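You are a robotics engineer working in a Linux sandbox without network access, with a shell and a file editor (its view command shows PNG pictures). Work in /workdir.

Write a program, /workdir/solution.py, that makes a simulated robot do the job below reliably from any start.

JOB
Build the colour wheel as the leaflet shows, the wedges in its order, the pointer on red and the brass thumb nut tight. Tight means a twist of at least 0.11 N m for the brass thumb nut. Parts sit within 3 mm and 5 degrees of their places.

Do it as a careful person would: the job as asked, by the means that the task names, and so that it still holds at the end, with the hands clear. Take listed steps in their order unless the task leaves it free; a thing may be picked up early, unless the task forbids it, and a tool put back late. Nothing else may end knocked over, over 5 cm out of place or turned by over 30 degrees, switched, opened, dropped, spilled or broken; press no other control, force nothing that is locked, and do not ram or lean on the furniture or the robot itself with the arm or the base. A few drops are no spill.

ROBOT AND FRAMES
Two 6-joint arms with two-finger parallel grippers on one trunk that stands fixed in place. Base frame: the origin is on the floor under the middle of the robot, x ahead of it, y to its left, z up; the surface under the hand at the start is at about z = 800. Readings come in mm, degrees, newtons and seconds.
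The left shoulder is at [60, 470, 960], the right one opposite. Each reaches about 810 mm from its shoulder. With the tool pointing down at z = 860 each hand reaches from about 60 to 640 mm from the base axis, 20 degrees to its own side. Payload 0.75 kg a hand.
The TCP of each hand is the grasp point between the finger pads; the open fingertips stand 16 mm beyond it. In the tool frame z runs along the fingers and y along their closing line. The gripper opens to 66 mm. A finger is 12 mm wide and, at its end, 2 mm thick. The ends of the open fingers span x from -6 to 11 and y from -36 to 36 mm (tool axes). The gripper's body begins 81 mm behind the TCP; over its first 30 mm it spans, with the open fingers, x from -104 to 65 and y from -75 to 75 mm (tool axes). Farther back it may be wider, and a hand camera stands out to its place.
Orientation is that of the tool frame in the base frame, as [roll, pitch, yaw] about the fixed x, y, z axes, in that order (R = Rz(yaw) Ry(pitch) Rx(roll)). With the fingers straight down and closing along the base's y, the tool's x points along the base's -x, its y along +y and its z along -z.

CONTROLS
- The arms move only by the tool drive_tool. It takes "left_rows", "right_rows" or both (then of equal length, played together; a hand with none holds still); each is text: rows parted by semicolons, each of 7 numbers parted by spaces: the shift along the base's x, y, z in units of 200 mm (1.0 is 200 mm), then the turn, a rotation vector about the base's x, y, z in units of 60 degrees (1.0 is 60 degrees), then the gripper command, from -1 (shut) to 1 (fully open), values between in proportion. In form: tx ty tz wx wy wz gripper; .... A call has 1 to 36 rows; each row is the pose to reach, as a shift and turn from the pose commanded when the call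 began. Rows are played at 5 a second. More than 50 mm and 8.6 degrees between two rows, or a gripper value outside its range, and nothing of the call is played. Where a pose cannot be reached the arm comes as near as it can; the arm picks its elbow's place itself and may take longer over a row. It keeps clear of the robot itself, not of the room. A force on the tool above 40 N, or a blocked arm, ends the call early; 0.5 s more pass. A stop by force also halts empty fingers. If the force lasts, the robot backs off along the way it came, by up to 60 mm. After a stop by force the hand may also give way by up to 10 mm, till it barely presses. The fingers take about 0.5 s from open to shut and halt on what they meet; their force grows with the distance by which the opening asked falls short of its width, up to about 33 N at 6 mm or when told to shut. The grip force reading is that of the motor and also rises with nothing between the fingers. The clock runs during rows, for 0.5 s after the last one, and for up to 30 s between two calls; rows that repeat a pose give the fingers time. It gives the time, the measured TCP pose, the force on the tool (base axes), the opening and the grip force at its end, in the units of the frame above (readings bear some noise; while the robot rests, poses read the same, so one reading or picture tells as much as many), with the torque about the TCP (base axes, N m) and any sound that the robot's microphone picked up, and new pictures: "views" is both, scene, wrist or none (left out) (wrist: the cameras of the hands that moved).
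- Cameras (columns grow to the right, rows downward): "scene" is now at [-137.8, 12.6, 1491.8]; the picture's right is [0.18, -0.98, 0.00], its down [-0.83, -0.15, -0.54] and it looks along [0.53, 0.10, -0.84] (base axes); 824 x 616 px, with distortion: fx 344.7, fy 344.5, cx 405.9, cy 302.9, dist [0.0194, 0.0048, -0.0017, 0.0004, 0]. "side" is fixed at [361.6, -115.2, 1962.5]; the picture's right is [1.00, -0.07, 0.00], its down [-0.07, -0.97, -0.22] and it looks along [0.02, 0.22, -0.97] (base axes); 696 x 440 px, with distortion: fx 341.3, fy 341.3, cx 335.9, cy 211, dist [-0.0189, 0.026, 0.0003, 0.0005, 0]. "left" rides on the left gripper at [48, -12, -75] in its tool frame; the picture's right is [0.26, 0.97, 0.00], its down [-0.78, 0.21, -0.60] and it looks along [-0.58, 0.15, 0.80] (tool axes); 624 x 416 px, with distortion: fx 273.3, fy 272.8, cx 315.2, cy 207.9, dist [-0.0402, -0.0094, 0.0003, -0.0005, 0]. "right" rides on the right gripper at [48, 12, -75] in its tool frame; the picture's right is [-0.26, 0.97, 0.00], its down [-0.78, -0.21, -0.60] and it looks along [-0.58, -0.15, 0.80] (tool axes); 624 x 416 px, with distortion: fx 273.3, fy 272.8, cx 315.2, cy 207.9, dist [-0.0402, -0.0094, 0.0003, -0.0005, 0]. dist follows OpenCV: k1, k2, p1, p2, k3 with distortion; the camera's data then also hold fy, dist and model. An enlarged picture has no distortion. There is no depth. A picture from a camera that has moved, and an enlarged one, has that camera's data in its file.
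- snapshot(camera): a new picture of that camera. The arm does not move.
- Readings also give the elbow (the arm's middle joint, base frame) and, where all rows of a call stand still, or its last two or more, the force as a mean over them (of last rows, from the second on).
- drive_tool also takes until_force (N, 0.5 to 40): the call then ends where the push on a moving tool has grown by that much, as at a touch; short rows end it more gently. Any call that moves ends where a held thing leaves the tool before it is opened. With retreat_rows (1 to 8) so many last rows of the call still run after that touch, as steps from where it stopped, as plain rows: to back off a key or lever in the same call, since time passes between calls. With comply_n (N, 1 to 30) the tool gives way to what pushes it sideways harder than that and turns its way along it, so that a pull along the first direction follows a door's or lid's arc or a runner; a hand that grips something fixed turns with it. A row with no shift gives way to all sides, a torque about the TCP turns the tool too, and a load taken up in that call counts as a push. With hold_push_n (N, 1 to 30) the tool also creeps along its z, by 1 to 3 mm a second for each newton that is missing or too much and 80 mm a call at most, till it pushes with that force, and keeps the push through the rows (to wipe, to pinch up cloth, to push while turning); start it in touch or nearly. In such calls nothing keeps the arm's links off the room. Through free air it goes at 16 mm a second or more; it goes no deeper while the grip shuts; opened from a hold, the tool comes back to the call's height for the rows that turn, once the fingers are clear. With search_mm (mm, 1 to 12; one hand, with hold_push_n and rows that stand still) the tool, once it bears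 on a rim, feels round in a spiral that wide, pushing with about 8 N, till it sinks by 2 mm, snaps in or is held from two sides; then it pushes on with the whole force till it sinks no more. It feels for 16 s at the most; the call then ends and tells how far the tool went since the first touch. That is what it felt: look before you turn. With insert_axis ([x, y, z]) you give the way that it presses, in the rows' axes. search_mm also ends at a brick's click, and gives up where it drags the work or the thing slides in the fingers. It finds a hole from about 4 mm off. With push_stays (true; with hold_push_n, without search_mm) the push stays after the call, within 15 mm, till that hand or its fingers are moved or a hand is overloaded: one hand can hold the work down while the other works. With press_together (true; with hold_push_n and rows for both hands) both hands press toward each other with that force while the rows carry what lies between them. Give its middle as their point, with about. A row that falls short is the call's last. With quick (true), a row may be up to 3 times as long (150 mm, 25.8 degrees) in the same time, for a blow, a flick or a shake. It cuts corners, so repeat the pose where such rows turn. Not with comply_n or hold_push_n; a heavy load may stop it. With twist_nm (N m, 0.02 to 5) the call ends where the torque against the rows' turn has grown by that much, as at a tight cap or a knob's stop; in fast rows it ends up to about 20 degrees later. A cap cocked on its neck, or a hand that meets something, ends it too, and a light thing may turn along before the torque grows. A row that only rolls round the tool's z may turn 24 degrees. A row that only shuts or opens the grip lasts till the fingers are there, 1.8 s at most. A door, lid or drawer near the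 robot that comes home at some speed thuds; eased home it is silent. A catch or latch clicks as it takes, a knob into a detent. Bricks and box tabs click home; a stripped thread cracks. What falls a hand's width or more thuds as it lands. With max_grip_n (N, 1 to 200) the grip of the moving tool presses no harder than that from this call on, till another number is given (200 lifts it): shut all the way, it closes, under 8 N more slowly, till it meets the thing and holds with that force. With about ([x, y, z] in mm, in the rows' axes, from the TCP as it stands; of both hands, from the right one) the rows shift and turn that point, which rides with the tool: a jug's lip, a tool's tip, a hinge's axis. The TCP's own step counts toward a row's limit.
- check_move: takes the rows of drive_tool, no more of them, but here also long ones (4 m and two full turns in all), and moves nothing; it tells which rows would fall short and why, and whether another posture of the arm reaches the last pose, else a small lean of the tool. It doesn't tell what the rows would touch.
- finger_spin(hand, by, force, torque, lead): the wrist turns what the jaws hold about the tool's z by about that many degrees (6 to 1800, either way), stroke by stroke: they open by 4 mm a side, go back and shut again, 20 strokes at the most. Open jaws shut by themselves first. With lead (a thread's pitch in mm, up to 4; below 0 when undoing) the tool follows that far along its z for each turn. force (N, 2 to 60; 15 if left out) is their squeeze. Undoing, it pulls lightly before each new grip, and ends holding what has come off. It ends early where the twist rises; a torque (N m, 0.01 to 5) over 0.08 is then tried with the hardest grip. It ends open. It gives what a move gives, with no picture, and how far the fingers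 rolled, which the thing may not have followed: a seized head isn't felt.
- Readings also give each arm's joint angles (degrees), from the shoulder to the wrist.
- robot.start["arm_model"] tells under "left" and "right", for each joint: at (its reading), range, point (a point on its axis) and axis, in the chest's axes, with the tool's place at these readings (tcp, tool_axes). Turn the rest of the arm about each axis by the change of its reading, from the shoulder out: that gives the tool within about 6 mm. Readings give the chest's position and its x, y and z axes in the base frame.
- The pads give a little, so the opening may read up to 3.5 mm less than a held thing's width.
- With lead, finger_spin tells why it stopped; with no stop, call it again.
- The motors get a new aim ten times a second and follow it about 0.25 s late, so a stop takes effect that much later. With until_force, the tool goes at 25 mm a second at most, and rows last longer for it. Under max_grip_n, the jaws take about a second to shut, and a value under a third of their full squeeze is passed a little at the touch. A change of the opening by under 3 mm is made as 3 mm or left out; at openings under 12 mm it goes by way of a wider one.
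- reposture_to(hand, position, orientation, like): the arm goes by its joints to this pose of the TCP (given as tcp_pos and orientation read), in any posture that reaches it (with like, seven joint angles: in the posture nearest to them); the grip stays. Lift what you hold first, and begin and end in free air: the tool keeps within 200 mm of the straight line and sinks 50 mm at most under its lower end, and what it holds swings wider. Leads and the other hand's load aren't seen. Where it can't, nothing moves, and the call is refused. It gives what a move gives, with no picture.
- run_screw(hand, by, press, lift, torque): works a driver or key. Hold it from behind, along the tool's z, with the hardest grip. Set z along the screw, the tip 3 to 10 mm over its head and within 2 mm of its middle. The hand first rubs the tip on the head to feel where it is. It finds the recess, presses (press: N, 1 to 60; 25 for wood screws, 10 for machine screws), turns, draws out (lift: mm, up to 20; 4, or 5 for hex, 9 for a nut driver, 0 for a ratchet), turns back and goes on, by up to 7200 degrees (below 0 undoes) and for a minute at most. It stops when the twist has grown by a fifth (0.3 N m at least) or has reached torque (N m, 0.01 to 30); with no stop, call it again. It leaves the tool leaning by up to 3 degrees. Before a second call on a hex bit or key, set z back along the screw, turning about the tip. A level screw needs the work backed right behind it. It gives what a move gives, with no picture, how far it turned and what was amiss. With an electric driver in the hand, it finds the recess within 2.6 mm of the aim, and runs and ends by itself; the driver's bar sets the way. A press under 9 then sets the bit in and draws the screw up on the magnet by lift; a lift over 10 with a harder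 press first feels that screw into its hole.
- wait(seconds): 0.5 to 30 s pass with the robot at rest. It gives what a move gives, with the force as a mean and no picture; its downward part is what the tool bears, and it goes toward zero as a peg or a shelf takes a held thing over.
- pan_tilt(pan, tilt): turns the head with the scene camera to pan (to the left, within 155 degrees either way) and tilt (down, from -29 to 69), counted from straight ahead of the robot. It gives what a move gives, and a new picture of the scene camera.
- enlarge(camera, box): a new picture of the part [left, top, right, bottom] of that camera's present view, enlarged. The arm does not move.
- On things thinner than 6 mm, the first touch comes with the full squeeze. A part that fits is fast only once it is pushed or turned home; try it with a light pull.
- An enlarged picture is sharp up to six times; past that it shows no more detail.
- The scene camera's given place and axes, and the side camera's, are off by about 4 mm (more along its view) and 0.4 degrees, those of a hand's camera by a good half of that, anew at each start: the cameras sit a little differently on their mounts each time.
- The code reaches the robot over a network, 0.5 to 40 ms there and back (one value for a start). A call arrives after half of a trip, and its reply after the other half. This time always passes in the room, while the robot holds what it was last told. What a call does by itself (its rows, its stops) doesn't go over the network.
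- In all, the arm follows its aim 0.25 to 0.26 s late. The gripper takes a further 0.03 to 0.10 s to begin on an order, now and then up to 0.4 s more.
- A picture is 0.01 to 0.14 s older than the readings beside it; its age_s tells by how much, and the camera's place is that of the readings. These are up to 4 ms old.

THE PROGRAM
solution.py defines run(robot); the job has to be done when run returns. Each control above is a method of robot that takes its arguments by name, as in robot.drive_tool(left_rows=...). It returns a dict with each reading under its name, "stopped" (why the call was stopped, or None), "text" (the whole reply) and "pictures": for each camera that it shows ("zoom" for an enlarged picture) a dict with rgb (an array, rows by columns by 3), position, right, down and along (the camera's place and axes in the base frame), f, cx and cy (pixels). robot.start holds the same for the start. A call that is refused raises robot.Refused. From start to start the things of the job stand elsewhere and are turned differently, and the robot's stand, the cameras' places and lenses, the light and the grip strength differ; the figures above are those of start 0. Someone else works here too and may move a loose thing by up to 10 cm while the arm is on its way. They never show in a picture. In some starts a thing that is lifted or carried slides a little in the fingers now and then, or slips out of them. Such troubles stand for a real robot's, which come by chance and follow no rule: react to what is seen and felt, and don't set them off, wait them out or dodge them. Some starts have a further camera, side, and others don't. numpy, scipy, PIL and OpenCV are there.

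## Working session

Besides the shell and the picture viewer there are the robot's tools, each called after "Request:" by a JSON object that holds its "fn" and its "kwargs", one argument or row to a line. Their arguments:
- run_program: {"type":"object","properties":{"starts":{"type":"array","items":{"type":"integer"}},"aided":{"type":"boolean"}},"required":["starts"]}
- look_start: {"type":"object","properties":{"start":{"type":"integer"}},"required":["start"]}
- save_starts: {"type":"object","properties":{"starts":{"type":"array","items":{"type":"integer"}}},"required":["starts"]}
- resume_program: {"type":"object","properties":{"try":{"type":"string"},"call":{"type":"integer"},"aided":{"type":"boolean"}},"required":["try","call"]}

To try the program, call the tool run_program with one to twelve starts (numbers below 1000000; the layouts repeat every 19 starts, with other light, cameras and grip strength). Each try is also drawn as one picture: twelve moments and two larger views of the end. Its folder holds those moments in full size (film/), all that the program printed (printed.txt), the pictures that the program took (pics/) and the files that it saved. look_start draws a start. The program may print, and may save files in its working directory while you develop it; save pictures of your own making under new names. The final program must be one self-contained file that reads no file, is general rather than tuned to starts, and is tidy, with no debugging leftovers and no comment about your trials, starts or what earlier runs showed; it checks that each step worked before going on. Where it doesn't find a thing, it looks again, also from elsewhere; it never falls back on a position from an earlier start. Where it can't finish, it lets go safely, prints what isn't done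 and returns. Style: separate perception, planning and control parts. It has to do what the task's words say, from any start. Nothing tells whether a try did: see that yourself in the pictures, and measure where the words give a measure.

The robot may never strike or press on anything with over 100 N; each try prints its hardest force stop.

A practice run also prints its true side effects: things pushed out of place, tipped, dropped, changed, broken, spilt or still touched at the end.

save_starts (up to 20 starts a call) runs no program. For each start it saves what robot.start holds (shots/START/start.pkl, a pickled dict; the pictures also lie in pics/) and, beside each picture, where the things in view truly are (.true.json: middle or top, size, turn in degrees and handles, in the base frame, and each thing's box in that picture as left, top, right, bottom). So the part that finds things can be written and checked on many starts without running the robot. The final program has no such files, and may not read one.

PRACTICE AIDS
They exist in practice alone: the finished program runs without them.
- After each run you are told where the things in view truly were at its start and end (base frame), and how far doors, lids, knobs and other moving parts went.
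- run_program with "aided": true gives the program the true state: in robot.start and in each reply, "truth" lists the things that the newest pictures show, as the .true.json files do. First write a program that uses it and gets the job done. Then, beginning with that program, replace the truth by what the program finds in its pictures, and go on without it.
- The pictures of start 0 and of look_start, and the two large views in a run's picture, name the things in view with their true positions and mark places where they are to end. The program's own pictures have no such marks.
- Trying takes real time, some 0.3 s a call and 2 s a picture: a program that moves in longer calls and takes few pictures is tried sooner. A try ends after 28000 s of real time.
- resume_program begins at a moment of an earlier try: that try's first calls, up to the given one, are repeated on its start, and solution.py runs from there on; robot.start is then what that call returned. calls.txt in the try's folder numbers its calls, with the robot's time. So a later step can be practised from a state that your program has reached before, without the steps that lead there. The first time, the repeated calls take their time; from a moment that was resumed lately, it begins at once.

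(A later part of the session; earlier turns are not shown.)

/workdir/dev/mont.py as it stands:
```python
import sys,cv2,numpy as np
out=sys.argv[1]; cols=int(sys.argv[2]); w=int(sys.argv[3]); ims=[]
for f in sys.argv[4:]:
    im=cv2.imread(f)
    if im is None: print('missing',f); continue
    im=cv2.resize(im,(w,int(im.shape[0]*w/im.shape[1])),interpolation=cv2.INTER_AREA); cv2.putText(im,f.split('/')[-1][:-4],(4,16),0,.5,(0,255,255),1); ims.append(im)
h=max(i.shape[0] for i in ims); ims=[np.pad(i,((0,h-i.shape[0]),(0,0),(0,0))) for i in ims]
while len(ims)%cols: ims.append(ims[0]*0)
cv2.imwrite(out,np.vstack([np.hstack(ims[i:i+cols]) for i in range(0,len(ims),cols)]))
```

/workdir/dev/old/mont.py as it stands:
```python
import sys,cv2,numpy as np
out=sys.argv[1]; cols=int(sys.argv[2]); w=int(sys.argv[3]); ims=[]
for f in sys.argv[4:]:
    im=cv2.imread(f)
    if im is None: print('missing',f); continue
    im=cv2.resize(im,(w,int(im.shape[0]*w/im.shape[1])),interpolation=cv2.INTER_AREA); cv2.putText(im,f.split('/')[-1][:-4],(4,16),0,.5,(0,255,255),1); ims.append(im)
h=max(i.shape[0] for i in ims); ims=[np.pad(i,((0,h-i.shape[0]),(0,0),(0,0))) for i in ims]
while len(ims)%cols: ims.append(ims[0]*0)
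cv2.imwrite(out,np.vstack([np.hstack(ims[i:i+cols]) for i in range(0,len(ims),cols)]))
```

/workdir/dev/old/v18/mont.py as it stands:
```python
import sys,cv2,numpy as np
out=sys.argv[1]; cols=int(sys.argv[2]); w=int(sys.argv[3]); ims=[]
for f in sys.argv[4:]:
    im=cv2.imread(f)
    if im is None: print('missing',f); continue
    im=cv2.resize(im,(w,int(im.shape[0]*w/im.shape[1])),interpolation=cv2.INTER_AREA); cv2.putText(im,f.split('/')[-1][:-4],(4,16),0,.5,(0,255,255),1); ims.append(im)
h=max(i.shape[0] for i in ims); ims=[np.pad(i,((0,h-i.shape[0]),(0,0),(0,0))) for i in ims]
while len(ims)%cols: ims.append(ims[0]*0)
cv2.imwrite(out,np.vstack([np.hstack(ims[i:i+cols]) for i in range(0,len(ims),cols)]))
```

```bash
cd /workdir/runs; cut -c1-170 029_start80/log.txt | grep -v -e '^survey' -e neighbour -e '^board' -e TRUE -e 'SEAT' -e wheel | awk '/plan pointer/{f=1} f' | head -50; echo; cut -c1-170 029_start108/log.txt | grep -v -e '^survey' -e neighbour -e '^board' -e TRUE -e 'SEAT' -e wheel | awk '/plan nut/{f=1} f' | head -40;  echo; cut -c1-170 029_start96/log.txt | grep -v -e '^survey' -e neighbour -e '^board' -e TRUE -e 'SEAT' -e wheel | awk '/plan nut/{f=1} f' | head -24
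```

```text
== plan pointer right 7.7 take lean 20 gap 26 spot [ 432.  -316.6  822.6] tilt 15
122 part pointer 0.76/0.76 [ 617.5 -337.3  813.3] tilt 28.9 [-4.5 -9.2 -7.5] [-3.7  3.  -0.8]
123 part pointer 0.71/0.71 [ 618.3 -336.1  811.9] tilt 28.7 [ 0.8  1.1 -1.4] [-0.  -0.2  0.1]
   at [ 0.1 -0.4  2.1] [ 0.  -0.1  0.1] F [7.7, 0.2, 4.6]
   shut 0.0 8.5 20.1
TROUBLE the fingers missed the pointer
CHECKPOINT 335 recover t 664.3 cpu 43
CHECKPOINT 352 <lambda> t 673.8 cpu 57
== plan pointer right 9.6 take lean 18 gap 42 spot [ 511.8 -276.5  822.8] tilt 15
139 part pointer 0.75/0.75 [ 619.3 -333.7  813.3] tilt 26.0 [1.  2.5 1.4] [-0.4 -2.7 -0.2]
140 part pointer 0.76/0.76 [ 619.8 -331.   811.6] tilt 25.5 [ 0.5  2.7 -1.7] [ 0.8 -0.5  0.3]
   at [-1.4 -3.6  7.3] [-0.1  0.5 -0.8] F [0.3, -1.7, 6.8]
   shut 0.0 30.0 15.0
TROUBLE the fingers missed the pointer
CHECKPOINT 361 recover t 705.5 cpu 59
CHECKPOINT 377 <lambda> t 714.1 cpu 74
== plan pointer right 3.8 take lean 11 gap 48 seat
156 part pointer 0.86/0.86 [ 614.5 -326.6  821.6] tilt 4.8 [-2.6 -1.7  3.5] [-4.1  0.4  0.1]
157 part pointer 0.89/0.89 [ 614.5 -324.2  819.9] tilt 3.0 [-0.1  2.4 -1.7] [1.8 1.9 0.5]
   at [ 0.3 -0.1 -0.8] [-0.3 -0.3 -0.1] F [8.7, 5.4, 9.1]
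   shut 29.0 30.0 26.1
158 held 0.87/0.87 54 [ 2.  -0.1 12.9] [-1.  -0.1 -0.4] [-1.2  0.   0.5] gap 29.0
CHECKPOINT 388 place t 748.9 cpu 76
== plan pointer right 0.4  seat
159 tray r 0.72 222 [-1.1 -4.1 -1.2] [-1.  -1.2  0.1] t 753.0
160 held 0.85/0.85 53 [ 2.3  0.1 12. ] [ 0.3  0.2 -1. ] [-0.8 -0.4 -0.2] gap 29.0
161 tray r 0.66 203 [-1.5  3.4  2.4] [ 0.3 -0.  -0. ] t 760.5
   at [-0.2  0.5  1.7] [ 0.   0.  -0.1] F [16.4, 16.4, 0.6]
162 held 0.84/0.84 52 [ 2.4  0.2 11.8] [ 0.1  0.1 -0.1] [-0.4 -0.1 -0.1] gap 29.0
163 tray r 0.66 212 [ 0.4  0.  -0.5] [ 0.5 -1.   0.1] t 763.0
   at [-0.1 -0.7  0.6] [-0.1 -0.1  0.1] F [3.2, 3.3, -3.0]
   at [0.3 0.4 0.6] [ 0.2 -0.2  0.2] F [4.1, 3.6, 3.6]
   at [0.9 0.3 2. ] [ 0.2 -0.4  0.1] F [8.0, 8.5, 9.1]
   at [0.9 0.3 3.9] [ 0.2 -0.4  0.1] F [3.0, 2.2, 7.7]
164 tray r 0.63 312 [-0.5  0.1 -0.1] [ 0.  -0.1  0. ] t 777.6
CHECKPOINT 404 <lambda> t 777.6 cpu 80
== plan nut left 8.4 take lean 13 gap 46 spot [432.1  44.  820. ] tilt 0
166 part nut 0.83/0.83 [644.  261.2 814. ] tilt 3.9 [-4.2 -2.6  7.2] [ 0.5 -0.8  0. ]
167 part nut 0.80/0.80 [643.8 261.2 814.1] tilt 2.4 [-0.2  0.   0.1] [ 0.3  1.4 -0. ]
   at [0.2 0.2 1.3] [-0.2 -0.3  0.2] F [-13.6, 4.9, 4.5]
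   shut 26.5 28.0 26.0
168 held 0.86/0.86 63 [ 1.5  0.5 10.2] [-1.2  0.5  1.1] [-0.6 -1.2 -0.1] gap 26.6
CHECKPOINT 414 place t 804.6 cpu 82
== plan nut left 4.0  spot [432.1  44.  820. ] tilt 0
CHECKPOINT 420 <lambda> t 823.0 cpu 82
== plan nut right 3.3 take lean 21 gap 46 seat
169 part nut 0.75/0.75 [429.3  42.8 817.7] tilt 2.7 [-2.8 -1.2 -2.3] [ -2.4   1.8 -90. ]
170 part nut 0.68/0.63 [430.5  41.8 816.6] tilt 2.9 [ 1.2 -1.  -1.1] [ -4.9  -1.5 -89.9]
   at [-1.3 -0.3  1. ] [-0.3  0.6  0.4] F [-10.3, -12.8, 2.7]
   shut 26.4 28.0 26.5

== plan nut left 11.5 take lean 12 gap 46 spot [434.3  41.2 822.7] tilt 45
181 part nut 0.60/0.60 [646.1 276.9 811.8] tilt 91.4 [  5.1  -0.7 -11.8] [-0.7  1.7  0.1]
182 part nut 0.51/0.52 [647.5 278.8 813.3] tilt 89.5 [1.4 1.9 1.5] [-58.4 169.4   1.4]
TROUBLE the nut is no longer where it was
CHECKPOINT 563 recover t 1066.7 cpu 91
CHECKPOINT 573 <lambda> t 1075.7 cpu 95
== plan nut left 11.7 take lean 30 gap 46 spot [433.9  40.8 822.7] tilt 30
194 part nut 0.51/0.51 [642.  275.3 806. ] tilt 74.7 [-5.5 -3.5 -7.2] [ -24.1  124.3 -114.3]
== plan nut left 13.5 take lean 11 gap 46 spot [433.9  40.8 822.7] tilt 45
195 part nut 0.73/0.68 [644.4 275.9 808.7] tilt 91.7 [2.3 0.6 2.6] [-109.   -21.6  -11.7]
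196 part nut 0.68/0.68 [648.1 278.5 813.4] tilt 88.9 [3.7 2.7 4.7] [  28.9  -96.1 -148.7]
TROUBLE the nut is no longer where it was
CHECKPOINT 579 recover t 1102.7 cpu 98
CHECKPOINT 589 <lambda> t 1111.6 cpu 102
== plan nut left 11.8 take lean 40 gap 46 spot [433.9  40.8 821.8] tilt 15
208 part nut 0.67/0.65 [638.7 277.3 804.4] tilt 92.5 [-9.4 -1.2 -9. ] [-21.8  79.3 159.7]
== plan nut left 15.7 take lean 13 gap 46 spot [433.9  40.8 823.1] tilt 60
209 part nut 0.67/0.67 [643.9 275.9 808.3] tilt 91.7 [ 5.2 -1.4  3.9] [-149.6  -49.7    5.8]
210 part nut 0.61/0.61 [644.8 276.5 808.4] tilt 91.6 [0.8 0.6 0.1] [-149.6  -49.4    4.5]
   at [ 0.5 -0.8  4.9] [ 0.1 -0.1 -0.1] F [-25.8, 8.7, 6.1]
   shut 26.6 28.0 33.0
211 held 0.60/0.60 65 [ 2.1  0.5 14.1] [1.  0.5 3.6] [0.2 0.3 0.7] gap 26.6
CHECKPOINT 602 place t 1139.4 cpu 105
== plan nut left 12.1  spot [433.9  40.8 823.1] tilt 60
CHECKPOINT 607 <lambda> t 1152.9 cpu 105
== plan nut right 4.2 take lean 21 gap 46 seat
212 part nut 0.85/0.82 [428.5  50.1 817.7] tilt 1.5 [-5.4  9.3 -2.3] [  1.    1.4 105. ]
213 part nut 0.83/0.77 [430.4  49.8 817.9] tilt 1.5 [ 1.8 -0.3  0.2] [  2.9   0.6 105. ]
   at [-0.1  1.3  1.8] [ 0.1 -0.4  0. ] F [-1.9, -4.4, 2.3]
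   shut 27.6 28.0 33.2
214 held 0.85/0.81 61 [ 4.2 -0.4 11.3] [ 1.6 -0.4  1. ] [-6.1 -0.3  2.2] gap 27.6
CHECKPOINT 619 place t 1178.7 cpu 108
== plan nut right 1.5  seat
215 held 0.83/0.77 58 [ 4.2 -0.4 11.4] [0.  0.  0.1] [-0.1  0.1  0. ] gap 27.6
216 tray r 0.71 240 [-1.8 -0.8 -1.8] [-0.5  1.1  0.7] t 1182.2
   at [-0.4 -0.6  0.7] [-0.  -0.1  0.2] F [9.8, 6.6, -4.2]
217 held 0.78/0.67 45 [ 4.6 -0.2 10.6] [ 0.4  0.2 -0.8] [ 3.7  0.1 -1.3] gap 26.9
218 tray r 0.69 232 [ 0.  -0.1  0.1] [0.1 0.3 0.1] t 1187.4
   at [1.  0.1 1.3] [-0.  -0.1 -0.2] F [-0.3, -1.0, -5.4]
   at [1.4 1.3 9.4] [ 0.8 -0.8  0.1] F [6.1, 4.9, -1.4]

== plan nut left 13.9 take lean 45 gap 46 spot [439.4 -25.5 823.1] tilt 60
162 part nut 0.66/0.66 [640.4 215.8 808.8] tilt 34.1 [3.7 4.6 0.3] [-24.  170.7   8.2]
== plan nut left 6.4 take lean 21 gap 46 spot [439.4 -25.5 821.8] tilt 15
163 part nut 0.56/0.56 [637.6 200.9 812.5] tilt 35.7 [ -2.7 -14.9   3.7] [-41.5   1.9 -59.2]
164 part nut 0.50/0.50 [640.4 198.  814.9] tilt 36.4 [ 2.7 -2.9  2.4] [-43.9   0.1 -58.2]
TROUBLE the nut is no longer where it was
CHECKPOINT 419 recover t 840.0 cpu 67
CHECKPOINT 429 <lambda> t 849.2 cpu 71
== plan nut left 8.9 take lean 25 gap 46 spot [432.8 -26.2 822.7] tilt 30
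176 part nut 0.68/0.68 [636.9 203.8 810.8] tilt 36.9 [-0.7  2.9 -1.7] [-42.9   1.4 -58.3]
177 part nut 0.64/0.64 [636.5 202.8 811.5] tilt 37.3 [-0.4 -1.   0.7] [-43.9   0.5 -57.6]
   at [-0.3  1.   0.7] [-0.4  0.4  0.2] F [-14.1, 6.0, 2.6]
   shut 26.7 28.0 30.5
178 held 0.64/0.64 35 [ 1.3  0.9 13.1] [-1.8  0.9  2.7] [-0.2  1.3  0.3] gap 26.7
CHECKPOINT 438 place t 871.2 cpu 73
== plan nut left 4.7  spot [432.8 -26.2 822.7] tilt 30
CHECKPOINT 443 <lambda> t 883.3 cpu 73
== plan nut right 0.2 take lean 5 gap 46 seat
179 part nut 0.93/0.93 [437.7 -16.4 821.8] tilt 0.7 [5.  9.9 1.8] [ 0.7  0.  75. ]
180 part nut 0.86/0.82 [437.9 -16.  822.7] tilt 1.5 [0.2 0.3 0.8] [ 1.   0.3 75. ]
   at [ 0.4  0.2 -2. ] [ 0.2 -0.6  0.1] F [-12.0, -13.5, 1.0]
   shut 26.7 28.0 30.6
181 held 0.86/0.83 53 [ 2.7 -0.2  6.7] [ 0.3 -0.2 -2.5] [-0.6  1.3  0.1] gap 26.7
CHECKPOINT 454 place t 908.8 cpu 75
```

```bash
cd /workdir/dev; cat p_plan.py | sed -n 1,366p
```

```text
# =============================================================================
# Planning: grasps, places and routes
# =============================================================================

class Scene:
    """Where things are believed to be."""

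    def __init__(self):
        self.parts = kit()
        self.tray = self.board = None

    def pose_of(self, part):
        return part.pose if part.on_tray is None else self.tray @ part.on_tray

    def obstacles(self, but=None):
        return [(TRAY, self.tray)] + [(part.solid, self.pose_of(part)) for part in self.parts
                                      if part is not but and self.pose_of(part) is not None]

    def level_at(self, point):
        """Height of what a loose thing at that place would lie on."""
        solids = [(BOARD.hulls[0], self.board), (TRAY.hulls[0], self.tray)]
        solids += [(part.solid.hulls[0], self.pose_of(part)) for part in self.parts
                   if part.on_tray is not None]
        return max([TABLE_Z] + [apply(pose, hull.corners)[:, 2].max() for hull, pose in solids
                                if hull.distance(apply(inverse(pose), [*point[:2], pose[2, 3]])) < 0])

    def off_board(self, points):
        """How far the points lie beside the board (below zero over it)."""
        return (np.abs(apply(inverse(self.board), points)[..., :2]) - BOARD_SIZE[:2] / 2).max(axis=-1)

    def over_tray(self, part):
        """Whether a part that is not in its place lies on the tray."""
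        return bool(np.linalg.norm((part.pose - self.tray)[:2, 3]) < TRAY_APOTHEM)

    def wheel(self, covers=()):
        """The tray with all that has been put on it."""
        return Model([(None, TRAY, np.eye(4))] + [(part.name, part.solid, part.on_tray)
                     for part in self.parts if part.on_tray is not None], covers)


def clearance(tool, gap, obstacles):
    """About how far the gripper stays from the obstacles."""
    fingers, least = finger_poses(tool, gap), np.inf
    corners = np.vstack([apply(finger, FINGER.corners) for finger in fingers])
    for solid, pose in obstacles:
        distance = np.linalg.norm(pose[:2, 3] - tool[:2, 3]) - solid.radius
        if distance < 220:
            least = min(least, BODY.distance(apply(inverse(tool) @ pose, solid.corners)).min() - 4)
        if distance < 90:
            least = min(least, solid.distance(apply(inverse(pose), corners)).min(),
                        *(FINGER.distance(apply(inverse(finger) @ pose, solid.probes)).min()
                          for finger in fingers))
    return min(least, apply(tool, BODY.corners)[:, 2].min() - BOARD_Z - 10)


def fingertips(tool, gap):
    return np.vstack([apply(finger, FINGER_TIP) for finger in finger_poses(tool, gap)])


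def lowest_finger(tool, gap):
    return fingertips(tool, gap)[:, 2].min()


class Grasp:
    """A way to hold a part: the tool's pose in the part's frame."""

    def __init__(self, solid, tool, width, cost=0.0):
        self.tool, self.width, self.cost = tool, width, cost
        self.firm = solid is not WEDGE or abs(tool[1, 1]) < 0.5
        self.by_tip = solid is POINTER and apply(tool, [PAD_X, 0, TIP_Z - 6])[0] > 38


def grip_lines(solid):
    """Where a part can be pinched: middle, direction, width, deepest fingertip and cost."""
    if solid is WEDGE:
        return [((0, 0, 4.5), heading(a), WEDGE_LENGTH, -1.5, 0.0) for a in (0, 180)] + [
            ((0, 0, 0), side * UP, WEDGE_HEIGHT, -np.inf, 2.0) for side in (1, -1)]
    if solid is POINTER:
        pinches = ((-23.5, 0, 18.0, 0.0), (0, 0, 30.0, 0.2), (0, 25, 30.0, 0.7),
                   (0, -25, 30.0, 0.7), (27, 0, 14.0, 1.5), (46, 0, 8.5, 2.5))
        return [((x, 0, 1.5), heading(a + aslant), width, -3.5, cost + 0.3 * (a > 0))
                for x, aslant, width, cost in pinches for a in (90, -90)] + [
            ((x, 0, 0), side * UP, POINTER_HEIGHT, -np.inf, 2.0) for x in (-20, 16) for side in (1, -1)]
    if solid is HUB:
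        return [((0, 0, 4), heading(90), 2 * HUB_RADIUS, -3.0, 0.0)]
    return [((0, 0, -1.5), heading(90), 2 * NUT_RADIUS, -7.5, 0.0)]


def grasps_of(solid):
    """Each grip line, with the tool leant around it in steps."""
    grasps = []
    for middle, closing, width, deepest, cost in grip_lines(solid):
        along = -UP if abs(closing[2]) < 0.5 else heading(0)
        upright_tool = make_pose(np.column_stack([np.cross(closing, along), closing, along]), middle)
        for lean in np.arange(-180.0, 180.0, 5.0):
            pad_x = 2.5 if solid is NUT else PAD_X
            tool = upright_tool @ turn([0, lean, 0]) @ shift(-pad_x, 0, 6.0 - TIP_Z)
            tool[2, 3] += max(deepest - lowest_finger(tool, width), 0.0)
            grasps.append(Grasp(solid, tool, width, cost))
    return grasps


def slant_grasps():
    """Grips on a wedge's slanting sides, which hold by friction alone and only serve to fetch it."""
    width = 2 * WEDGE_NARROW + WEDGE_LENGTH * np.tan(np.pi / 8)
    fingers = np.linspace(FINGER_TIP, FINGER_WAIST, 37).reshape(-1, 3)
    grasps = []
    for yaw, lean in itertools.product((0, 180), range(-45, 46, 5)):
        tool = turn_z(yaw) @ DOWN @ turn([0, lean, 0])
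        tool[2, 3] = -1.5 - lowest_finger(tool, width)
        points = apply(tool, fingers)
        tool[0, 3] = 5.0 - points[points[:, 2] < WEDGE_HEIGHT / 2, 0].max()
        grasps.append(Grasp(WEDGE, tool, width, 6.0))
    return grasps


GRASPS = {solid: grasps_of(solid) for solid in (WEDGE, HUB, POINTER, NUT)}
GRASPS[WEDGE] += slant_grasps()
RIGHTS_ITSELF = {WEDGE: 45.0, HUB: 35.0, POINTER: 60.0, NUT: 60.0}
YAWS = np.array([turn_z(yaw) for yaw in range(0, 360, 15)])
REGRASP_COST = 2.0


def wedge_entry(tilt, outward=0.0, raised_by=0.0):
    """A wedge relative to its seat, with its wide end tilted up about the narrow one."""
    edge = np.array([-WEDGE_LENGTH / 2, 0, -WEDGE_HEIGHT / 2])
    return shift(outward, 0, raised_by) @ turn_about(edge, [0, -tilt, 0])


def entry_play(tilt):
    """How far outside its seat a wedge can dip into its pocket, at that tilt."""
    return 4.0 if tilt < 7 else 6.0


def entries(part):
    """Poses, relative to its seat, in which a part can be put in, and their costs."""
    if part.solid is WEDGE:
        tilts, costs = (10, 4, 14, 18), (0.0, 1.0, 0.8, 3.0)
        return np.array([wedge_entry(tilt, entry_play(tilt)) for tilt in tilts]), np.array(costs)
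    poses = YAWS if part.round else np.eye(4)[None]
    return poses, np.zeros(len(poses))


def clockwise_room(possible):
    """From each of the YAWS, how far one can turn clockwise through the possible ones."""
    runs = np.cumprod([np.roll(possible, steps) for steps in range(14)], axis=0).sum(axis=0)
    return np.maximum(runs - 1, 0) * 360.0 / len(YAWS)


class Step:
    """One carry: which arm takes the part how, and where it puts it."""

    def __init__(self, cost=np.inf, **fields):
        self.cost = cost
        self.arm = self.grasp = self.take = self.gap = self.entry = self.sweep = self.spot = None
        self.__dict__.update(fields)

    def then(self, cost, **fields):
        return Step(**{**self.__dict__, **fields, "cost": self.cost + cost})


def cheapest(steps):
    return min(steps, key=lambda step: step.cost, default=Step())


def by_cost(costs, count):
    """Indices of the lowest finite costs, in rising order."""
    order = np.argsort(costs, axis=None)[:count]
    return [np.unravel_index(i, costs.shape) for i in order if np.isfinite(costs.flat[i])]


class Planner:
    """Chooses how to get one part from where it is to its seat."""

    def __init__(self, scene, arms, part):
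        self.scene, self.arms, self.part = scene, arms, part
        self.obstacles = scene.obstacles(but=part)
        self._seatings = {}

    def picking(self, arm, grasp, like=None):
        """The best way for that arm to get that grasp on the part, in a posture like a given one."""
        pose = self.part.pose
        notches = np.array([0, 1, -1, 2, -2])
        skews = notches * (16 if grasp.by_tip else 7)
        pad = [0, 0, TIP_Z - 6]
        spins = YAWS if self.part.round else np.eye(4)[None]
        tools = pose @ spins[:, None] @ grasp.tool @ np.array([turn_about(pad, [s, 0, 0]) for s in skews])
        if lean_of(tools).min() > 52:
            return Step()
        costs = arm.kin.strain(tools) + notches ** 2 + grasp.cost + self.repetition(tools)
        costs += self.part.round * (tools[..., 2, 1] / 0.3) ** 2
        if like is not None:
            costs[np.abs(arm.kin.posture(tools) - arm.kin.posture(like)).max(axis=-1) > 40] = np.inf
        floor, best = self.part.solid.lowest(pose) + 1.2, Step()
        for index in by_cost(costs, 30):
            for play, penalty in ((18, 0.0), (12, 0.4), (7, 1.5)):
                if costs[index] + penalty >= best.cost:
                    break
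                gap = min(grasp.width + play, FULL_GAP)
                lift = max(floor - lowest_finger(tools[index], gap), 0.0)
                take = shift(lift * UP) @ tools[index]
                room = clearance(take, gap, self.obstacles)
                if lift < 5 and room > -2:
                    cost = (costs[index] + penalty + (lift / 2.5) ** 2 + 4 * ramp(room, 4, -2) ** 2
                            + self.stubbing(take, gap, pose))
                    best = cheapest([best, Step(cost, arm=arm, grasp=grasp, take=take, gap=gap)])
        return best

    def repetition(self, tools):
        """A cost for closing the fingers as in an earlier take that came to nothing."""
        return sum(3.0 * ramp(np.abs(tools[..., :3, 1] @ take[:3, 1]), 0.93, 0.99)
                   * ramp(np.linalg.norm(tools[..., :3, 3] - take[:3, 3], axis=-1), 30, 15)
                   for take in self.part.takes)

    def stubbing(self, tool, gap, pose):
        """A cost for fingertips that may meet the board's edge, or whatever lies beside it."""
        level, overhang = self.part.solid.lowest(pose), self.scene.off_board(pose[:3, 3])
        if overhang > 0 or (overhang > -40 and tilt_of(pose) > 4):
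            level = np.clip(BOARD_Z, level + 2, level + BOARD_SIZE[2])
        tips = fingertips(tool, gap)
        off, height = self.scene.off_board(tips), tips[:, 2] - level
        if -20 < overhang < 3 and 12 < tilt_of(pose) < 45:
            off += 3 - overhang  # A part tips over the edge only if its middle lies beyond it.
        return 4.0 * max((ramp(off, 8, -2) * ramp(height, 0.5, -4)).max(),
                         (ramp(off, 11, 26) * ramp(height, 10, -2)).max())

    def seating(self, arm, grasp):
        """The best way to put the part on its seat with that grasp."""
        if not grasp.firm or grasp.by_tip:
            return Step()
        if (arm, grasp) not in self._seatings:
            poses, costs = entries(self.part)
            tools = self.scene.tray @ self.part.seat @ poses @ grasp.tool
            costs = costs + arm.kin.strain(tools)
            sweeps = np.zeros(len(costs))
            if self.part.solid is NUT:
                sweeps = clockwise_room(np.isfinite(costs))
                costs = costs * 0.3 + (lean_of(tools) / 20) ** 2 + 6 * ramp(sweeps, 150, 0) ** 2
            clear = (Step(costs[index], entry=poses[index], sweep=sweeps[index])
                     for index in by_cost(costs, 12)
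                     if clearance(tools[index], grasp.width + 8, self.obstacles) > 0.5)
            self._seatings[arm, grasp] = next(clear, Step())
        return self._seatings[arm, grasp]

    def spots(self):
        """Level poses on the free stretches of the board, by place and by yaw."""
        solid, spots = self.part.solid, []
        size = 25.0 if solid is POINTER else solid.radius
        for x, y in itertools.product(np.arange(-80, 81, 20), np.arange(-360, 361, 20)):
            place = apply(self.scene.board, [x, y, BOARD_SIZE[2] / 2 - solid.lowest(np.eye(4))])
            if all(other.distance(apply(inverse(pose), [[*place[:2], pose[2, 3]]]))[0] > 0.7 * size + 6
                   for other, pose in self.obstacles):
                spots.append(shift(place) @ YAWS)
        return np.array(spots)

    def onward(self, spots):
        """For each spot, the cost of taking the part from there to its seat, and by what grasp."""
        costs, ways = np.full(spots.shape[:2], np.inf), np.empty(spots.shape[:2], object)
        for arm, grasp in itertools.product(self.arms, GRASPS[self.part.solid]):
            if lean_of(grasp.tool) < 46 and np.isfinite(self.seating(arm, grasp).cost):
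                cost = arm.kin.strain(spots @ grasp.tool) + grasp.cost + self.seating(arm, grasp).cost
                if self.part.round:
                    cost[:] = cost.min(axis=1, keepdims=True)
                ways[cost < costs] = Step(arm=arm, grasp=grasp)
                costs = np.minimum(costs, cost)
        return costs, ways

    def releases(self, grasp):
        """Attitudes in which to let go of the part on the board, and their costs."""
        lean, limit = lean_of(grasp.tool), RIGHTS_ITSELF[self.part.solid]
        for tilt in (0, 15, 30, 45, 60, 90, 120):
            if 0 <= lean - tilt < 50:
                attitude = turn(tilt * unit(np.cross(grasp.tool[:3, 2], -UP)))
                rise = self.part.solid.lowest(np.eye(4)) - self.part.solid.lowest(attitude)
                yield shift(rise * UP) @ attitude, (tilt / 25) ** 2 + 8.0 * (tilt > limit)

    def by_the_board(self, holds, ceiling):
        """The best way to set the part down, to be taken again by a better grasp."""
        spots = self.spots()
        if not len(spots):
            return Step()
        onward, ways = self.onward(spots)
        onward = np.minimum(onward, 30.0) + REGRASP_COST * (1 + self.part.set_downs)
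        options = []
        for hold in sorted(holds, key=lambda hold: hold.cost)[:40]:
            for release, cost in self.releases(hold.grasp):
                if hold.cost + cost + onward.min() < ceiling:
                    costs = cost + onward + hold.arm.kin.strain(spots @ (release @ hold.grasp.tool))
                    options += [(hold.then(costs[index], spot=spots[index] @ release), index)
                                for index in by_cost(costs, 60)]
        best = Step(ceiling)
        for step, index in sorted(options, key=lambda option: option[0].cost)[:400]:
            if step.cost >= best.cost:
                break
            if self.has_room(step.spot, step.grasp):
                way = ways[index]
                crowded = way and not self.part.round and not self.has_room(spots[index], way.grasp)
                best = cheapest([best, step.then(6.0 if crowded else 0.0)])
        return best if best.arm else Step()

    def has_room(self, pose, grasp):
        points = apply(pose, self.part.solid.probes)
        return (all(solid.distance(apply(inverse(other), points)).min() > 8
                    for solid, other in self.obstacles)
                and clearance(pose @ grasp.tool, grasp.width + 16, self.obstacles) > 5)

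    def finish(self, holds):
        """Straight to the seat if that is easy, else by way of the board."""
        seatings = [self.seating(hold.arm, hold.grasp) for hold in holds]
        direct = cheapest(hold.then(seating.cost, entry=seating.entry, sweep=seating.sweep)
                          for hold, seating in zip(holds, seatings))
        if direct.cost < REGRASP_COST + 1.0:
            return direct
        return cheapest([direct, self.by_the_board(holds, direct.cost)])

    def free_spot(self, arm):
        """A place on the board that is near the tool and well away from everything."""
        places = [apply(self.scene.board, [x, y, 0]) for x in range(-40, 61, 20) for y in range(-360, 361, 20)]

        def cost(place):
            room = min(np.linalg.norm(pose[:2, 3] - place[:2]) - solid.radius for solid, pose in self.obstacles)
            lean = lean_of(arm.kin.within_reach(shift(place + 40 * UP) @ DOWN))
            return np.linalg.norm(place - arm.tool[:3, 3]) / 10 + lean + 3 * max(60 - room, 0)
        return min(places, key=cost)

    def nudging(self, pose):
        """The best way to shut the fingers around the pointer's tip, when it is at that pose."""
        steps = []
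        for arm, yaw, lean in itertools.product(self.arms, (0, 180), range(-40, 41, 5)):
            tool = pose @ shift(44, 0, 0) @ turn_z(yaw) @ DOWN @ turn([0, lean, 0]) @ shift(-PAD_X, 0, 3 - TIP_Z)
            if clearance(tool, 50, self.obstacles) > 2:
                steps.append(Step(float(arm.kin.strain(tool)), arm=arm, take=tool))
        best = cheapest(steps)
        return best if np.isfinite(best.cost) else Step()

    def from_rest(self):
        holds = [self.picking(arm, grasp) for arm in self.arms for grasp in GRASPS[self.part.solid]]
        return self.finish([hold for hold in holds if hold.arm])

    def from_hand(self, arm, grasp):
        return self.finish([Step(0.0, arm=arm, grasp=grasp)])


def route(kin, start, goal, load, obstacles):
    """Poses from start to goal that carry the load's points low, but over all in the way."""
    first, last = kin.posture(np.array([start, goal]))
    count = int(max(np.linalg.norm(goal[:3, 3] - start[:3, 3]) / 8, np.abs(last - first).max() / 3)) + 2
    path = [make_pose(kin.truly(kin.forward(first + share * (last - first)))[:3, :3],
                      start[:3, 3] + share * (goal[:3, 3] - start[:3, 3]))
            for share in np.linspace(0, 1, count)]
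    points = np.array([apply(pose, load) for pose in path])
    floor = np.full(points.shape[:2], BOARD_Z + 32.0)
    for solid, pose in obstacles:
        for hull in solid.hulls:
            corners = apply(pose, hull.corners)
            middle = corners[:, :2].mean(axis=0)
            radius = np.linalg.norm(corners[:, :2] - middle, axis=1).max()
            over = np.linalg.norm(points[..., :2] - middle, axis=-1) < radius + 18
            floor[over] = np.maximum(floor[over], corners[:, 2].max() + 11)
    lifts = np.maximum((floor - points[..., 2]).max(axis=1), 0.0)
    steps = np.arange(count)
    lifts = (lifts[None] - 6.0 * np.abs(steps[:, None] - steps[None])).max(axis=1)
    lifted = [kin.within_reach(shift(lift * UP) @ pose, 8.0) for lift, pose in zip(lifts, path)]
    return lifted + [goal]
```

```bash
cd /workdir/runs; grep -c 'did not go into' 02[5-9]*/log.txt | grep -v ':0'; python3 ../dev/mont.py /workdir/v/m.png 3 520 029_start99/d129_*.jpg 029_start99/d130_*.jpg 029_start99/d143_*.jpg 029_start80/d123_*.jpg 029_start80/d140_*.jpg 029_start108/d118_*.jpg
```

```text
026_start14/log.txt:1
027_start64/log.txt:1
029_start108/log.txt:3
```

View /workdir/v/m.png

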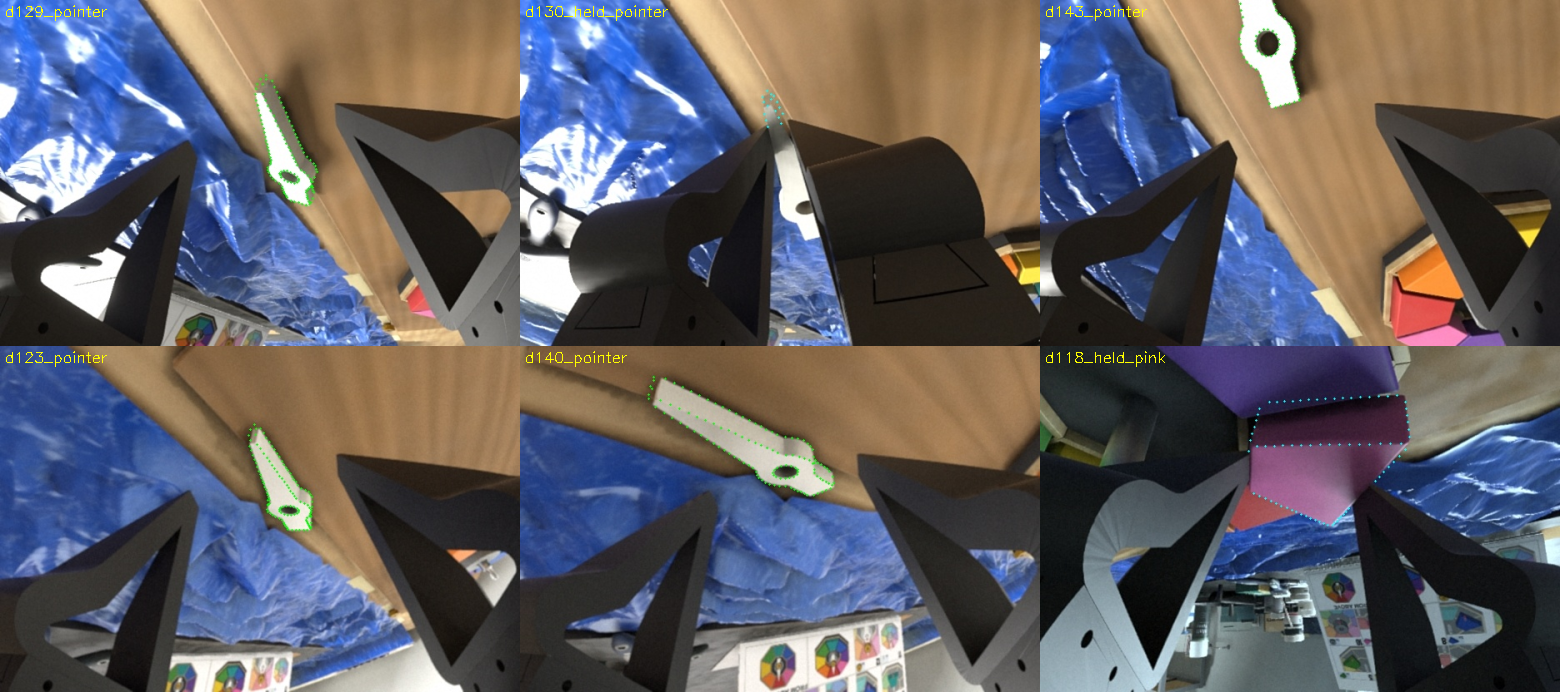

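```bash
cd /workdir/dev; cat e_hand.py e_hand2.py d_find.py
```

```text
def finger_edges(gap):
    """Points, tangents and outward directions of the finger edges that a hand camera sees."""
    outward = np.where(np.abs(FINGER.tangents[:, :1]) > 0.9, UP,
                       np.where(FINGER.points[:, :1] < 0, [-1.0, 0, 0], [1.0, 1.0, 0]))
    edges = Edges(FINGER.points, FINGER.tangents, outward, FINGER.kinds)
    both = [edges.moved(pose) for pose in finger_poses(np.eye(4), gap)]
    return [np.vstack([getattr(side, field) for side in both])
            for field in ("points", "tangents", "outward")]


def find_mount(views, mount, gap):
    """Correct the camera's place on the gripper by where the fingers show in its pictures."""
    view = views[0]
    bright = np.mean([np.log(v.image.max(axis=2) + 25.0) for v in views], axis=0)
    points, tangents, outward = finger_edges(gap)

    def pixels_at(offset, nudge=0.0):
        return view.project(apply(view.pose @ inverse(mount), points - offset + nudge))

    run = unit(pixels_at(0.0, 0.1 * tangents) - pixels_at(0.0))
    normals = np.column_stack([run[:, 1], -run[:, 0]])
    normals *= np.sign(np.sum((pixels_at(0.0, 0.1 * outward) - pixels_at(0.0)) * normals, 1))[:, None]
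    best = np.zeros(3)
    for step, count, width in ((1.0, 8, 2.5), (0.4, 3, 1.2), (0.15, 3, 1.0)):
        blurred = cv2.GaussianBlur(bright, (0, 0), width / 2)
        grid = best + step * np.array(list(itertools.product(range(-count, count + 1), repeat=3)))
        pixels = np.array([pixels_at(offset) for offset in grid])
        rise = sample(blurred, pixels + width * normals) - sample(blurred, pixels - width * normals)
        score = (rise / (np.abs(rise) + 0.4)).mean(axis=1)
        best = grid[score.argmax()]
    return shift(best) @ mount, score.max()


def track_tray(view, scene, covers=(), window=8.0):
    """Fit the tray, with what is on it, near where it is believed to be."""
    model, sigma = scene.wheel(covers), [30, 30, 30, 8, 8, 8]
    fits = [refine(view, model, scene.tray, 7, scene.tray, [3, 3, 2, 0.8, 0.8, 1.0])]
    if fits[0].support < 0.78 or window > 10:
        guesses = [shift(0, 0, z) @ turn_about(view.eye, yaw * UP) @ scene.tray
                   for yaw in ((0, -3, 3, -6, 6) if window > 10 else (0,)) for z in (0, -6, 6)]
        found = slide_search(view, model, guesses, int(2 * window * view.scale(scene.tray[:3, 3])), 4)
        fits += [refine(view, model, refine(view, model, pose, 14, pose, sigma).pose, 4, pose, sigma)
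                 for _, pose in found[:3]]
    return max(fits, key=lambda fit: fit.support)


def follow_tray(view, scene):
    """Fit the tray after it may have been dragged a little on the board."""
    model, sigma = scene.wheel(), [20, 20, 1.0, 0.5, 0.5, 6]
    guesses = [scene.tray @ turn_z(yaw) for yaw in range(-9, 5, 2)]
    found = slide_search(view, model, guesses, int(14 * view.scale(scene.tray[:3, 3])), 3)
    return max((refine(view, model, pose, 10, scene.tray, sigma)
                for pose in [scene.tray] + [pose for _, pose in found[:3]]), key=lambda fit: fit.support)


def track_part(view, part, pose, window, covers=()):
    """Fit a part near where it is believed to be; gives the merit and the fit."""
    middle = pose[:3, 3]
    if part.solid is NUT:
        guesses = [pose] + [shift(middle) @ attitude for attitude in attitudes(part, False)]
    elif window < 8:
        guesses = [pose]
    else:
        guesses = [shift(depth * unit(middle - view.eye)) @ turn_about(middle, yaw * UP) @ pose
                   for depth in (0, -9, 9) for yaw in ((0,) if part.round else (0, -7, 7))]
    return best_fit(view, part, guesses, window, [20, 20, 10, 8, 8, 8], covers,
                    keep=8 if part.solid is NUT else 3)


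def track_held(view, part, tool, held, search):
    """Fit a part in the fingers; its pose is counted in the tool's frame."""
    view, sigma = view.seen_from(tool), [6, 1, 6, 3, 8, 4]

    def fitted(pose, reach):
        fit = refine(view, model_of(part), pose, reach, shift(0, -pose[1, 3], 0) @ pose, sigma)
        fit = right_way_up(view, part, fit, sigma)
        fit.pose = same_way_round(part, fit.pose, held)
        return merit_of(view, part, fit) * ramp(abs(fit.pose[1, 3]), 6, 2), fit

    def best_of(results):
        return max(results, key=lambda result: result[0] + 0.03 * (result is results[0]))

    def leant(pose, lean):
        return turn_about([PAD_X, 0, 5], [0, lean, 0]) @ pose

    best = fitted(held, 8)
    if search or best[1].support < 0.7:
        guesses = [shift(0, 0, depth) @ leant(held, lean)
                   for depth in (-4, 0, 4, 9, 14) for lean in (0, -8, 8, -18, 18)]
        found = slide_search(view, model_of(part), guesses, int(9 * view.scale(held[:3, 3])), 3)
        best = best_of([best] + [fitted(pose, 10) for _, pose in found[:5]])
    if part.solid is WEDGE:
        best = best_of([best] + [fitted(leant(best[1].pose, lean), 5) for lean in (0, -4, 4, -8, 8)])
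    return best


def same_way_round(part, pose, like):
    """For a round part, the pose spun about its axis to be most like another."""
    if not part.round:
        return pose
    return make_pose(turn(swing(like[:3, 2], pose[:3, 2]))[:3, :3] @ like[:3, :3], pose[:3, 3])


def misfit(view, part, pose, like):
    """By how many mm, across the line of sight, two poses of a part differ at the most."""
    points = np.zeros((1, 3)) if part.round else part.solid.corners
    gaps = view.project(apply(pose, points)) - view.project(apply(like, points))
    return np.linalg.norm(gaps, axis=1).max() / view.scale(like[:3, 3])


def seen_on_tray(view, scene, part, tray, tolerance=3.3):
    """A part's pose on the tray if it is in its place, else None.

    The pointer may be turned in its place, and the nut may stand higher on the thread.
    """
    covers = [(TRAY, tray)] + [(other.solid, tray @ other.on_tray) for other in scene.parts
                               if other is not part and other.on_tray is not None]
    places, window, sigma = [part.seat], 5.0, [4, 4, 3, 4, 4, 4]
    if part.solid is POINTER:
        places = [turn_z(yaw) @ part.seat for yaw in range(0, 360, 4)]
        window, sigma = 2.5, [2, 2, 2, 2, 2, 6]
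    elif part.solid is NUT:
        places = [shift(0, 0, z) @ part.seat for z in np.arange(0, THREAD_LENGTH + 2, 1.5)]
        window, sigma = 4.0, [2, 2, 4, 1, 1, 1]
    merit, fit = best_fit(view, part, [tray @ place for place in places], window, sigma, covers)
    found = inverse(tray) @ fit.pose
    if part.solid is POINTER:
        places = [turn_z(yaw_of(found)) @ part.seat]
    off, rise = min((misfit(view, part, fit.pose, tray @ place), abs((found - place)[2, 3]))
                    for place in places)
    LOG("seat", view, scene, part, tray, covers, merit, fit, off)
    shows = merit > 0.4 or (fit.support > 0.7 and fit.count >= 15)
    tolerance, most_tilt = (tolerance, 1.35 * tolerance) if part.solid is WEDGE else (3.5, 90.0)
    if not shows or off > tolerance or rise > 6.0 or tilt_of(found) > most_tilt:
        return None
    return shift(found[:3, 3]) if part.solid is NUT else places[0]


# =============================================================================
# Perception: finding the tray and the parts
# =============================================================================

def attitudes(part, thorough):
    """Orientations in which a loose part may be lying."""
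    if part.solid is NUT:
        rings = ((0, 1), (25, 6), (50, 10), (75, 14), (100, 14), (135, 8), (180, 1))
        return [turn(tilt * heading(a)) for tilt, count in rings
                for a in np.arange(count) * 360.0 / count]
    if part.solid is HUB:
        rings = ((0, 1), (20, 6), (45, 8), (90, 12)) if thorough else ((0, 1), (18, 6))
        return [turn(tilt * heading(a)) for tilt, count in rings
                for a in np.arange(count) * 360.0 / count]
    if part.solid is POINTER:
        tips = [turn([roll, 0, 0]) for roll in ((0, 28, -28, 90) if thorough else (0, 28, -28))]
        return [turn_z(yaw) @ tip for yaw in range(0, 360, 6) for tip in tips]
    tips = [np.eye(4)]
    if thorough:
        tips += [turn(25 * heading(a)) for a in range(0, 360, 90)]
        tips += [turn([0, 90, 0]), turn([0, -90, 0]), turn([90, 0, 0]) @ turn_z(-22.5)]
    return [turn_z(yaw) @ tip for yaw in range(0, 360, 10) for tip in tips]


def blobs(view, part, count):
    """Pixels around which there is a patch of the part's colour, of about its size."""
    size = {NUT: 9.0, POINTER: 9.0, HUB: 15.0, WEDGE: 16.0}[part.solid]
    middle = view.on_level([view.width / 2, view.height / 2], BOARD_Z)[0]
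    size = min(size * view.scale(middle), 40.0)
    colour = cv2.resize(view.likeness(part.name), None, fx=0.25, fy=0.25,
                        interpolation=cv2.INTER_AREA)
    score = (cv2.GaussianBlur(colour, (0, 0), size / 4)
             - 1.2 * cv2.GaussianBlur(colour, (0, 0), 2.5 * size / 4))
    peaks = (score == cv2.dilate(score, np.ones((2 * int(size / 4) + 3,) * 2))) & (score > 0.04)
    pixels = np.argwhere(peaks)[np.argsort(-score[peaks]), ::-1] * 4 + 1.5
    if not len(pixels):
        return []
    places = view.on_level(pixels, BOARD_Z + 10)
    within = (np.all((places[:, :2] > WORK_AREA[0]) & (places[:, :2] < WORK_AREA[1]), axis=1)
              & ~view.hidden(places, []))
    return list(pixels[within][:count])


def merit_of(view, part, fit):
    """One figure, from 0 to 1, for how surely the fit shows the part."""
    share = ramp(colour_share(view, part, fit.pose) + 0.3 * fit.bore, 0.0, 0.55)
    return max(fit.support, (fit.support + fit.bore) / 2) * share * ramp(fit.count, 8, 30)


def upright(part, pose):
    """The same solid, with its z turned up where its symmetry allows."""
    if part.solid is not NUT and pose[2, 2] < 0:
        pose = pose @ turn([180, 0, 0])
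    return shift(pose[:3, 3]) @ turn(swing(UP, pose[:3, 2])) if part.round else pose


def right_way_up(view, part, fit, sigma, covers=()):
    """The nut's head looks alike from both ends; its bore and its collar tell which is which."""
    if part.solid is not NUT or fit.support < 0.3 or fit.support + fit.bore > 1.4:
        return fit
    model, fits = model_of(part, covers), [fit]
    flipped = fit.pose @ turn([180, 0, 0])
    guesses = [turn_about(flipped[:3, 3], lean * view.pose[:3, axis]) @ flipped
               for axis, lean in ((0, 0), (0, 9), (0, -9), (1, 9), (1, -9))]
    for _, pose in slide_search(view, model, guesses, int(3 * view.scale(flipped[:3, 3])) + 1, 4)[:2]:
        fits.append(refine(view, model, pose, 16, pose, sigma))
    return max(fits, key=lambda fit: fit.support + 0.6 * fit.bore)


def best_fit(view, part, guesses, window, sigma, covers=(), keep=4):
    """Search around the guesses and refine the most promising; gives the merit and the fit."""
    model, best = model_of(part, covers), (0.0, Fit(guesses[0]))
    scale = view.scale(guesses[0][:3, 3])
    slack = int(np.clip(round(1.2 * scale), 1, 4))
    for _, pose in slide_search(view, model, guesses, int(window * scale) + 1, slack)[:keep]:
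        fit = refine(view, model, pose, 3.0 * slack + 1, pose, sigma)
        merit = merit_of(view, part, fit)
        if merit > best[0]:
            best = merit, fit
    fit = right_way_up(view, part, best[1], sigma, covers)
    fit.pose = upright(part, fit.pose)
    return merit_of(view, part, fit), fit


def lying(view, part, pixel, attitude, level):
    """The pose in that attitude which rests on the level and shows at the pixel."""
    return shift(view.on_level(pixel, level - part.solid.lowest(attitude))[0]) @ attitude


def detect(view, part, scene, thorough=False):
    """Look for a part anywhere in the picture; gives the merit and the fit."""
    best = (0.0, None)
    for pixel in blobs(view, part, 6 if thorough else 4):
        level = BOARD_Z
        for _ in range(2):
            level = scene.level_at(view.on_level(pixel, level + 10)[0])
        guesses = [lying(view, part, pixel, attitude, level) for attitude in attitudes(part, thorough)]
        found = best_fit(view, part, guesses, 28 if part.solid is POINTER else 16,
                         [30, 30, 5, 12, 12, 12], keep=8 if thorough else 4)
        best = max(best, found, key=lambda result: result[0])
        if best[0] > 0.72:
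            break
    return best


def detect_tray(view):
    """Find the tray by the pattern of its pale walls, as seen from straight above."""
    step, z = 2.0, BOARD_Z + PLATE + WALL
    xs, ys = (np.arange(low - 100, high + 100, step) for low, high in WORK_AREA.T)
    grid = np.stack(np.meshgrid(xs, ys, [z], indexing="ij"), axis=-1).reshape(-1, 3)
    pixels = view.project(grid).reshape(len(xs), len(ys), 2)
    above = sample(view.tones[..., 0], pixels)
    above = (above - cv2.GaussianBlur(above, (0, 0), 4)).clip(-0.3, 0.3) * view.inside(pixels)
    best = (-np.inf, None)
    for yaw in range(-21, 22, 3):
        pattern = np.zeros((105, 105), np.float32)
        for point in apply(turn_z(yaw), TRAY.points - 1.5 * TRAY.second) / step + 52:
            pattern[int(round(point[0])), int(round(point[1]))] = 1
        pattern = cv2.GaussianBlur(pattern, (0, 0), 0.8) - cv2.GaussianBlur(pattern, (0, 0), 4)
        score = cv2.matchTemplate(above.astype(np.float32), pattern, cv2.TM_CCORR)
        i, j = np.unravel_index(score.argmax(), score.shape)
        if score.max() > best[0]:
            best = score.max(), shift(xs[i + 52], ys[j + 52], z - WALL) @ turn_z(yaw)
    return best[1]


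def turned_by_colours(view, scene, tray):
    """Of the tray's eight like turns, the one that its wedges bear out, else the one it had."""
    before = 0.0 if scene.tray is None else yaw_of(scene.tray)
    wedges = [part for part in scene.parts if part.solid is WEDGE and part.on_tray is not None]
    return max((tray @ turn_z(45 * i) for i in range(8)),
               key=lambda pose: sum(colour_share(view, part, pose @ part.on_tray) for part in wedges)
               - abs(wrap(yaw_of(pose) - before)) / 300)


def flattened(pose, z):
    return shift(*pose[:2, 3], z) @ turn_z(yaw_of(levelled(pose)))


def fit_flat(view, model, pose, window, turns):
    """Fit something that lies flat at a known height, anywhere in a window around a pose."""
    scale, z = view.scale(pose[:3, 3]), pose[2, 3]
    found = slide_search(view, model, [pose @ turn_z(yaw) for yaw in turns], int(window * scale) + 1, 2)
    guesses = [shift(view.on_level(view.project(guess[:3, 3]), z)[0] - guess[:3, 3]) @ guess
               for _, guess in found[:3]]
    fits = [refine(view, model, guess, 9, guess, [9, 9, 4, 1, 1, 5]) for guess in guesses + [pose]]
    return max(fits, key=lambda fit: fit.support)
```

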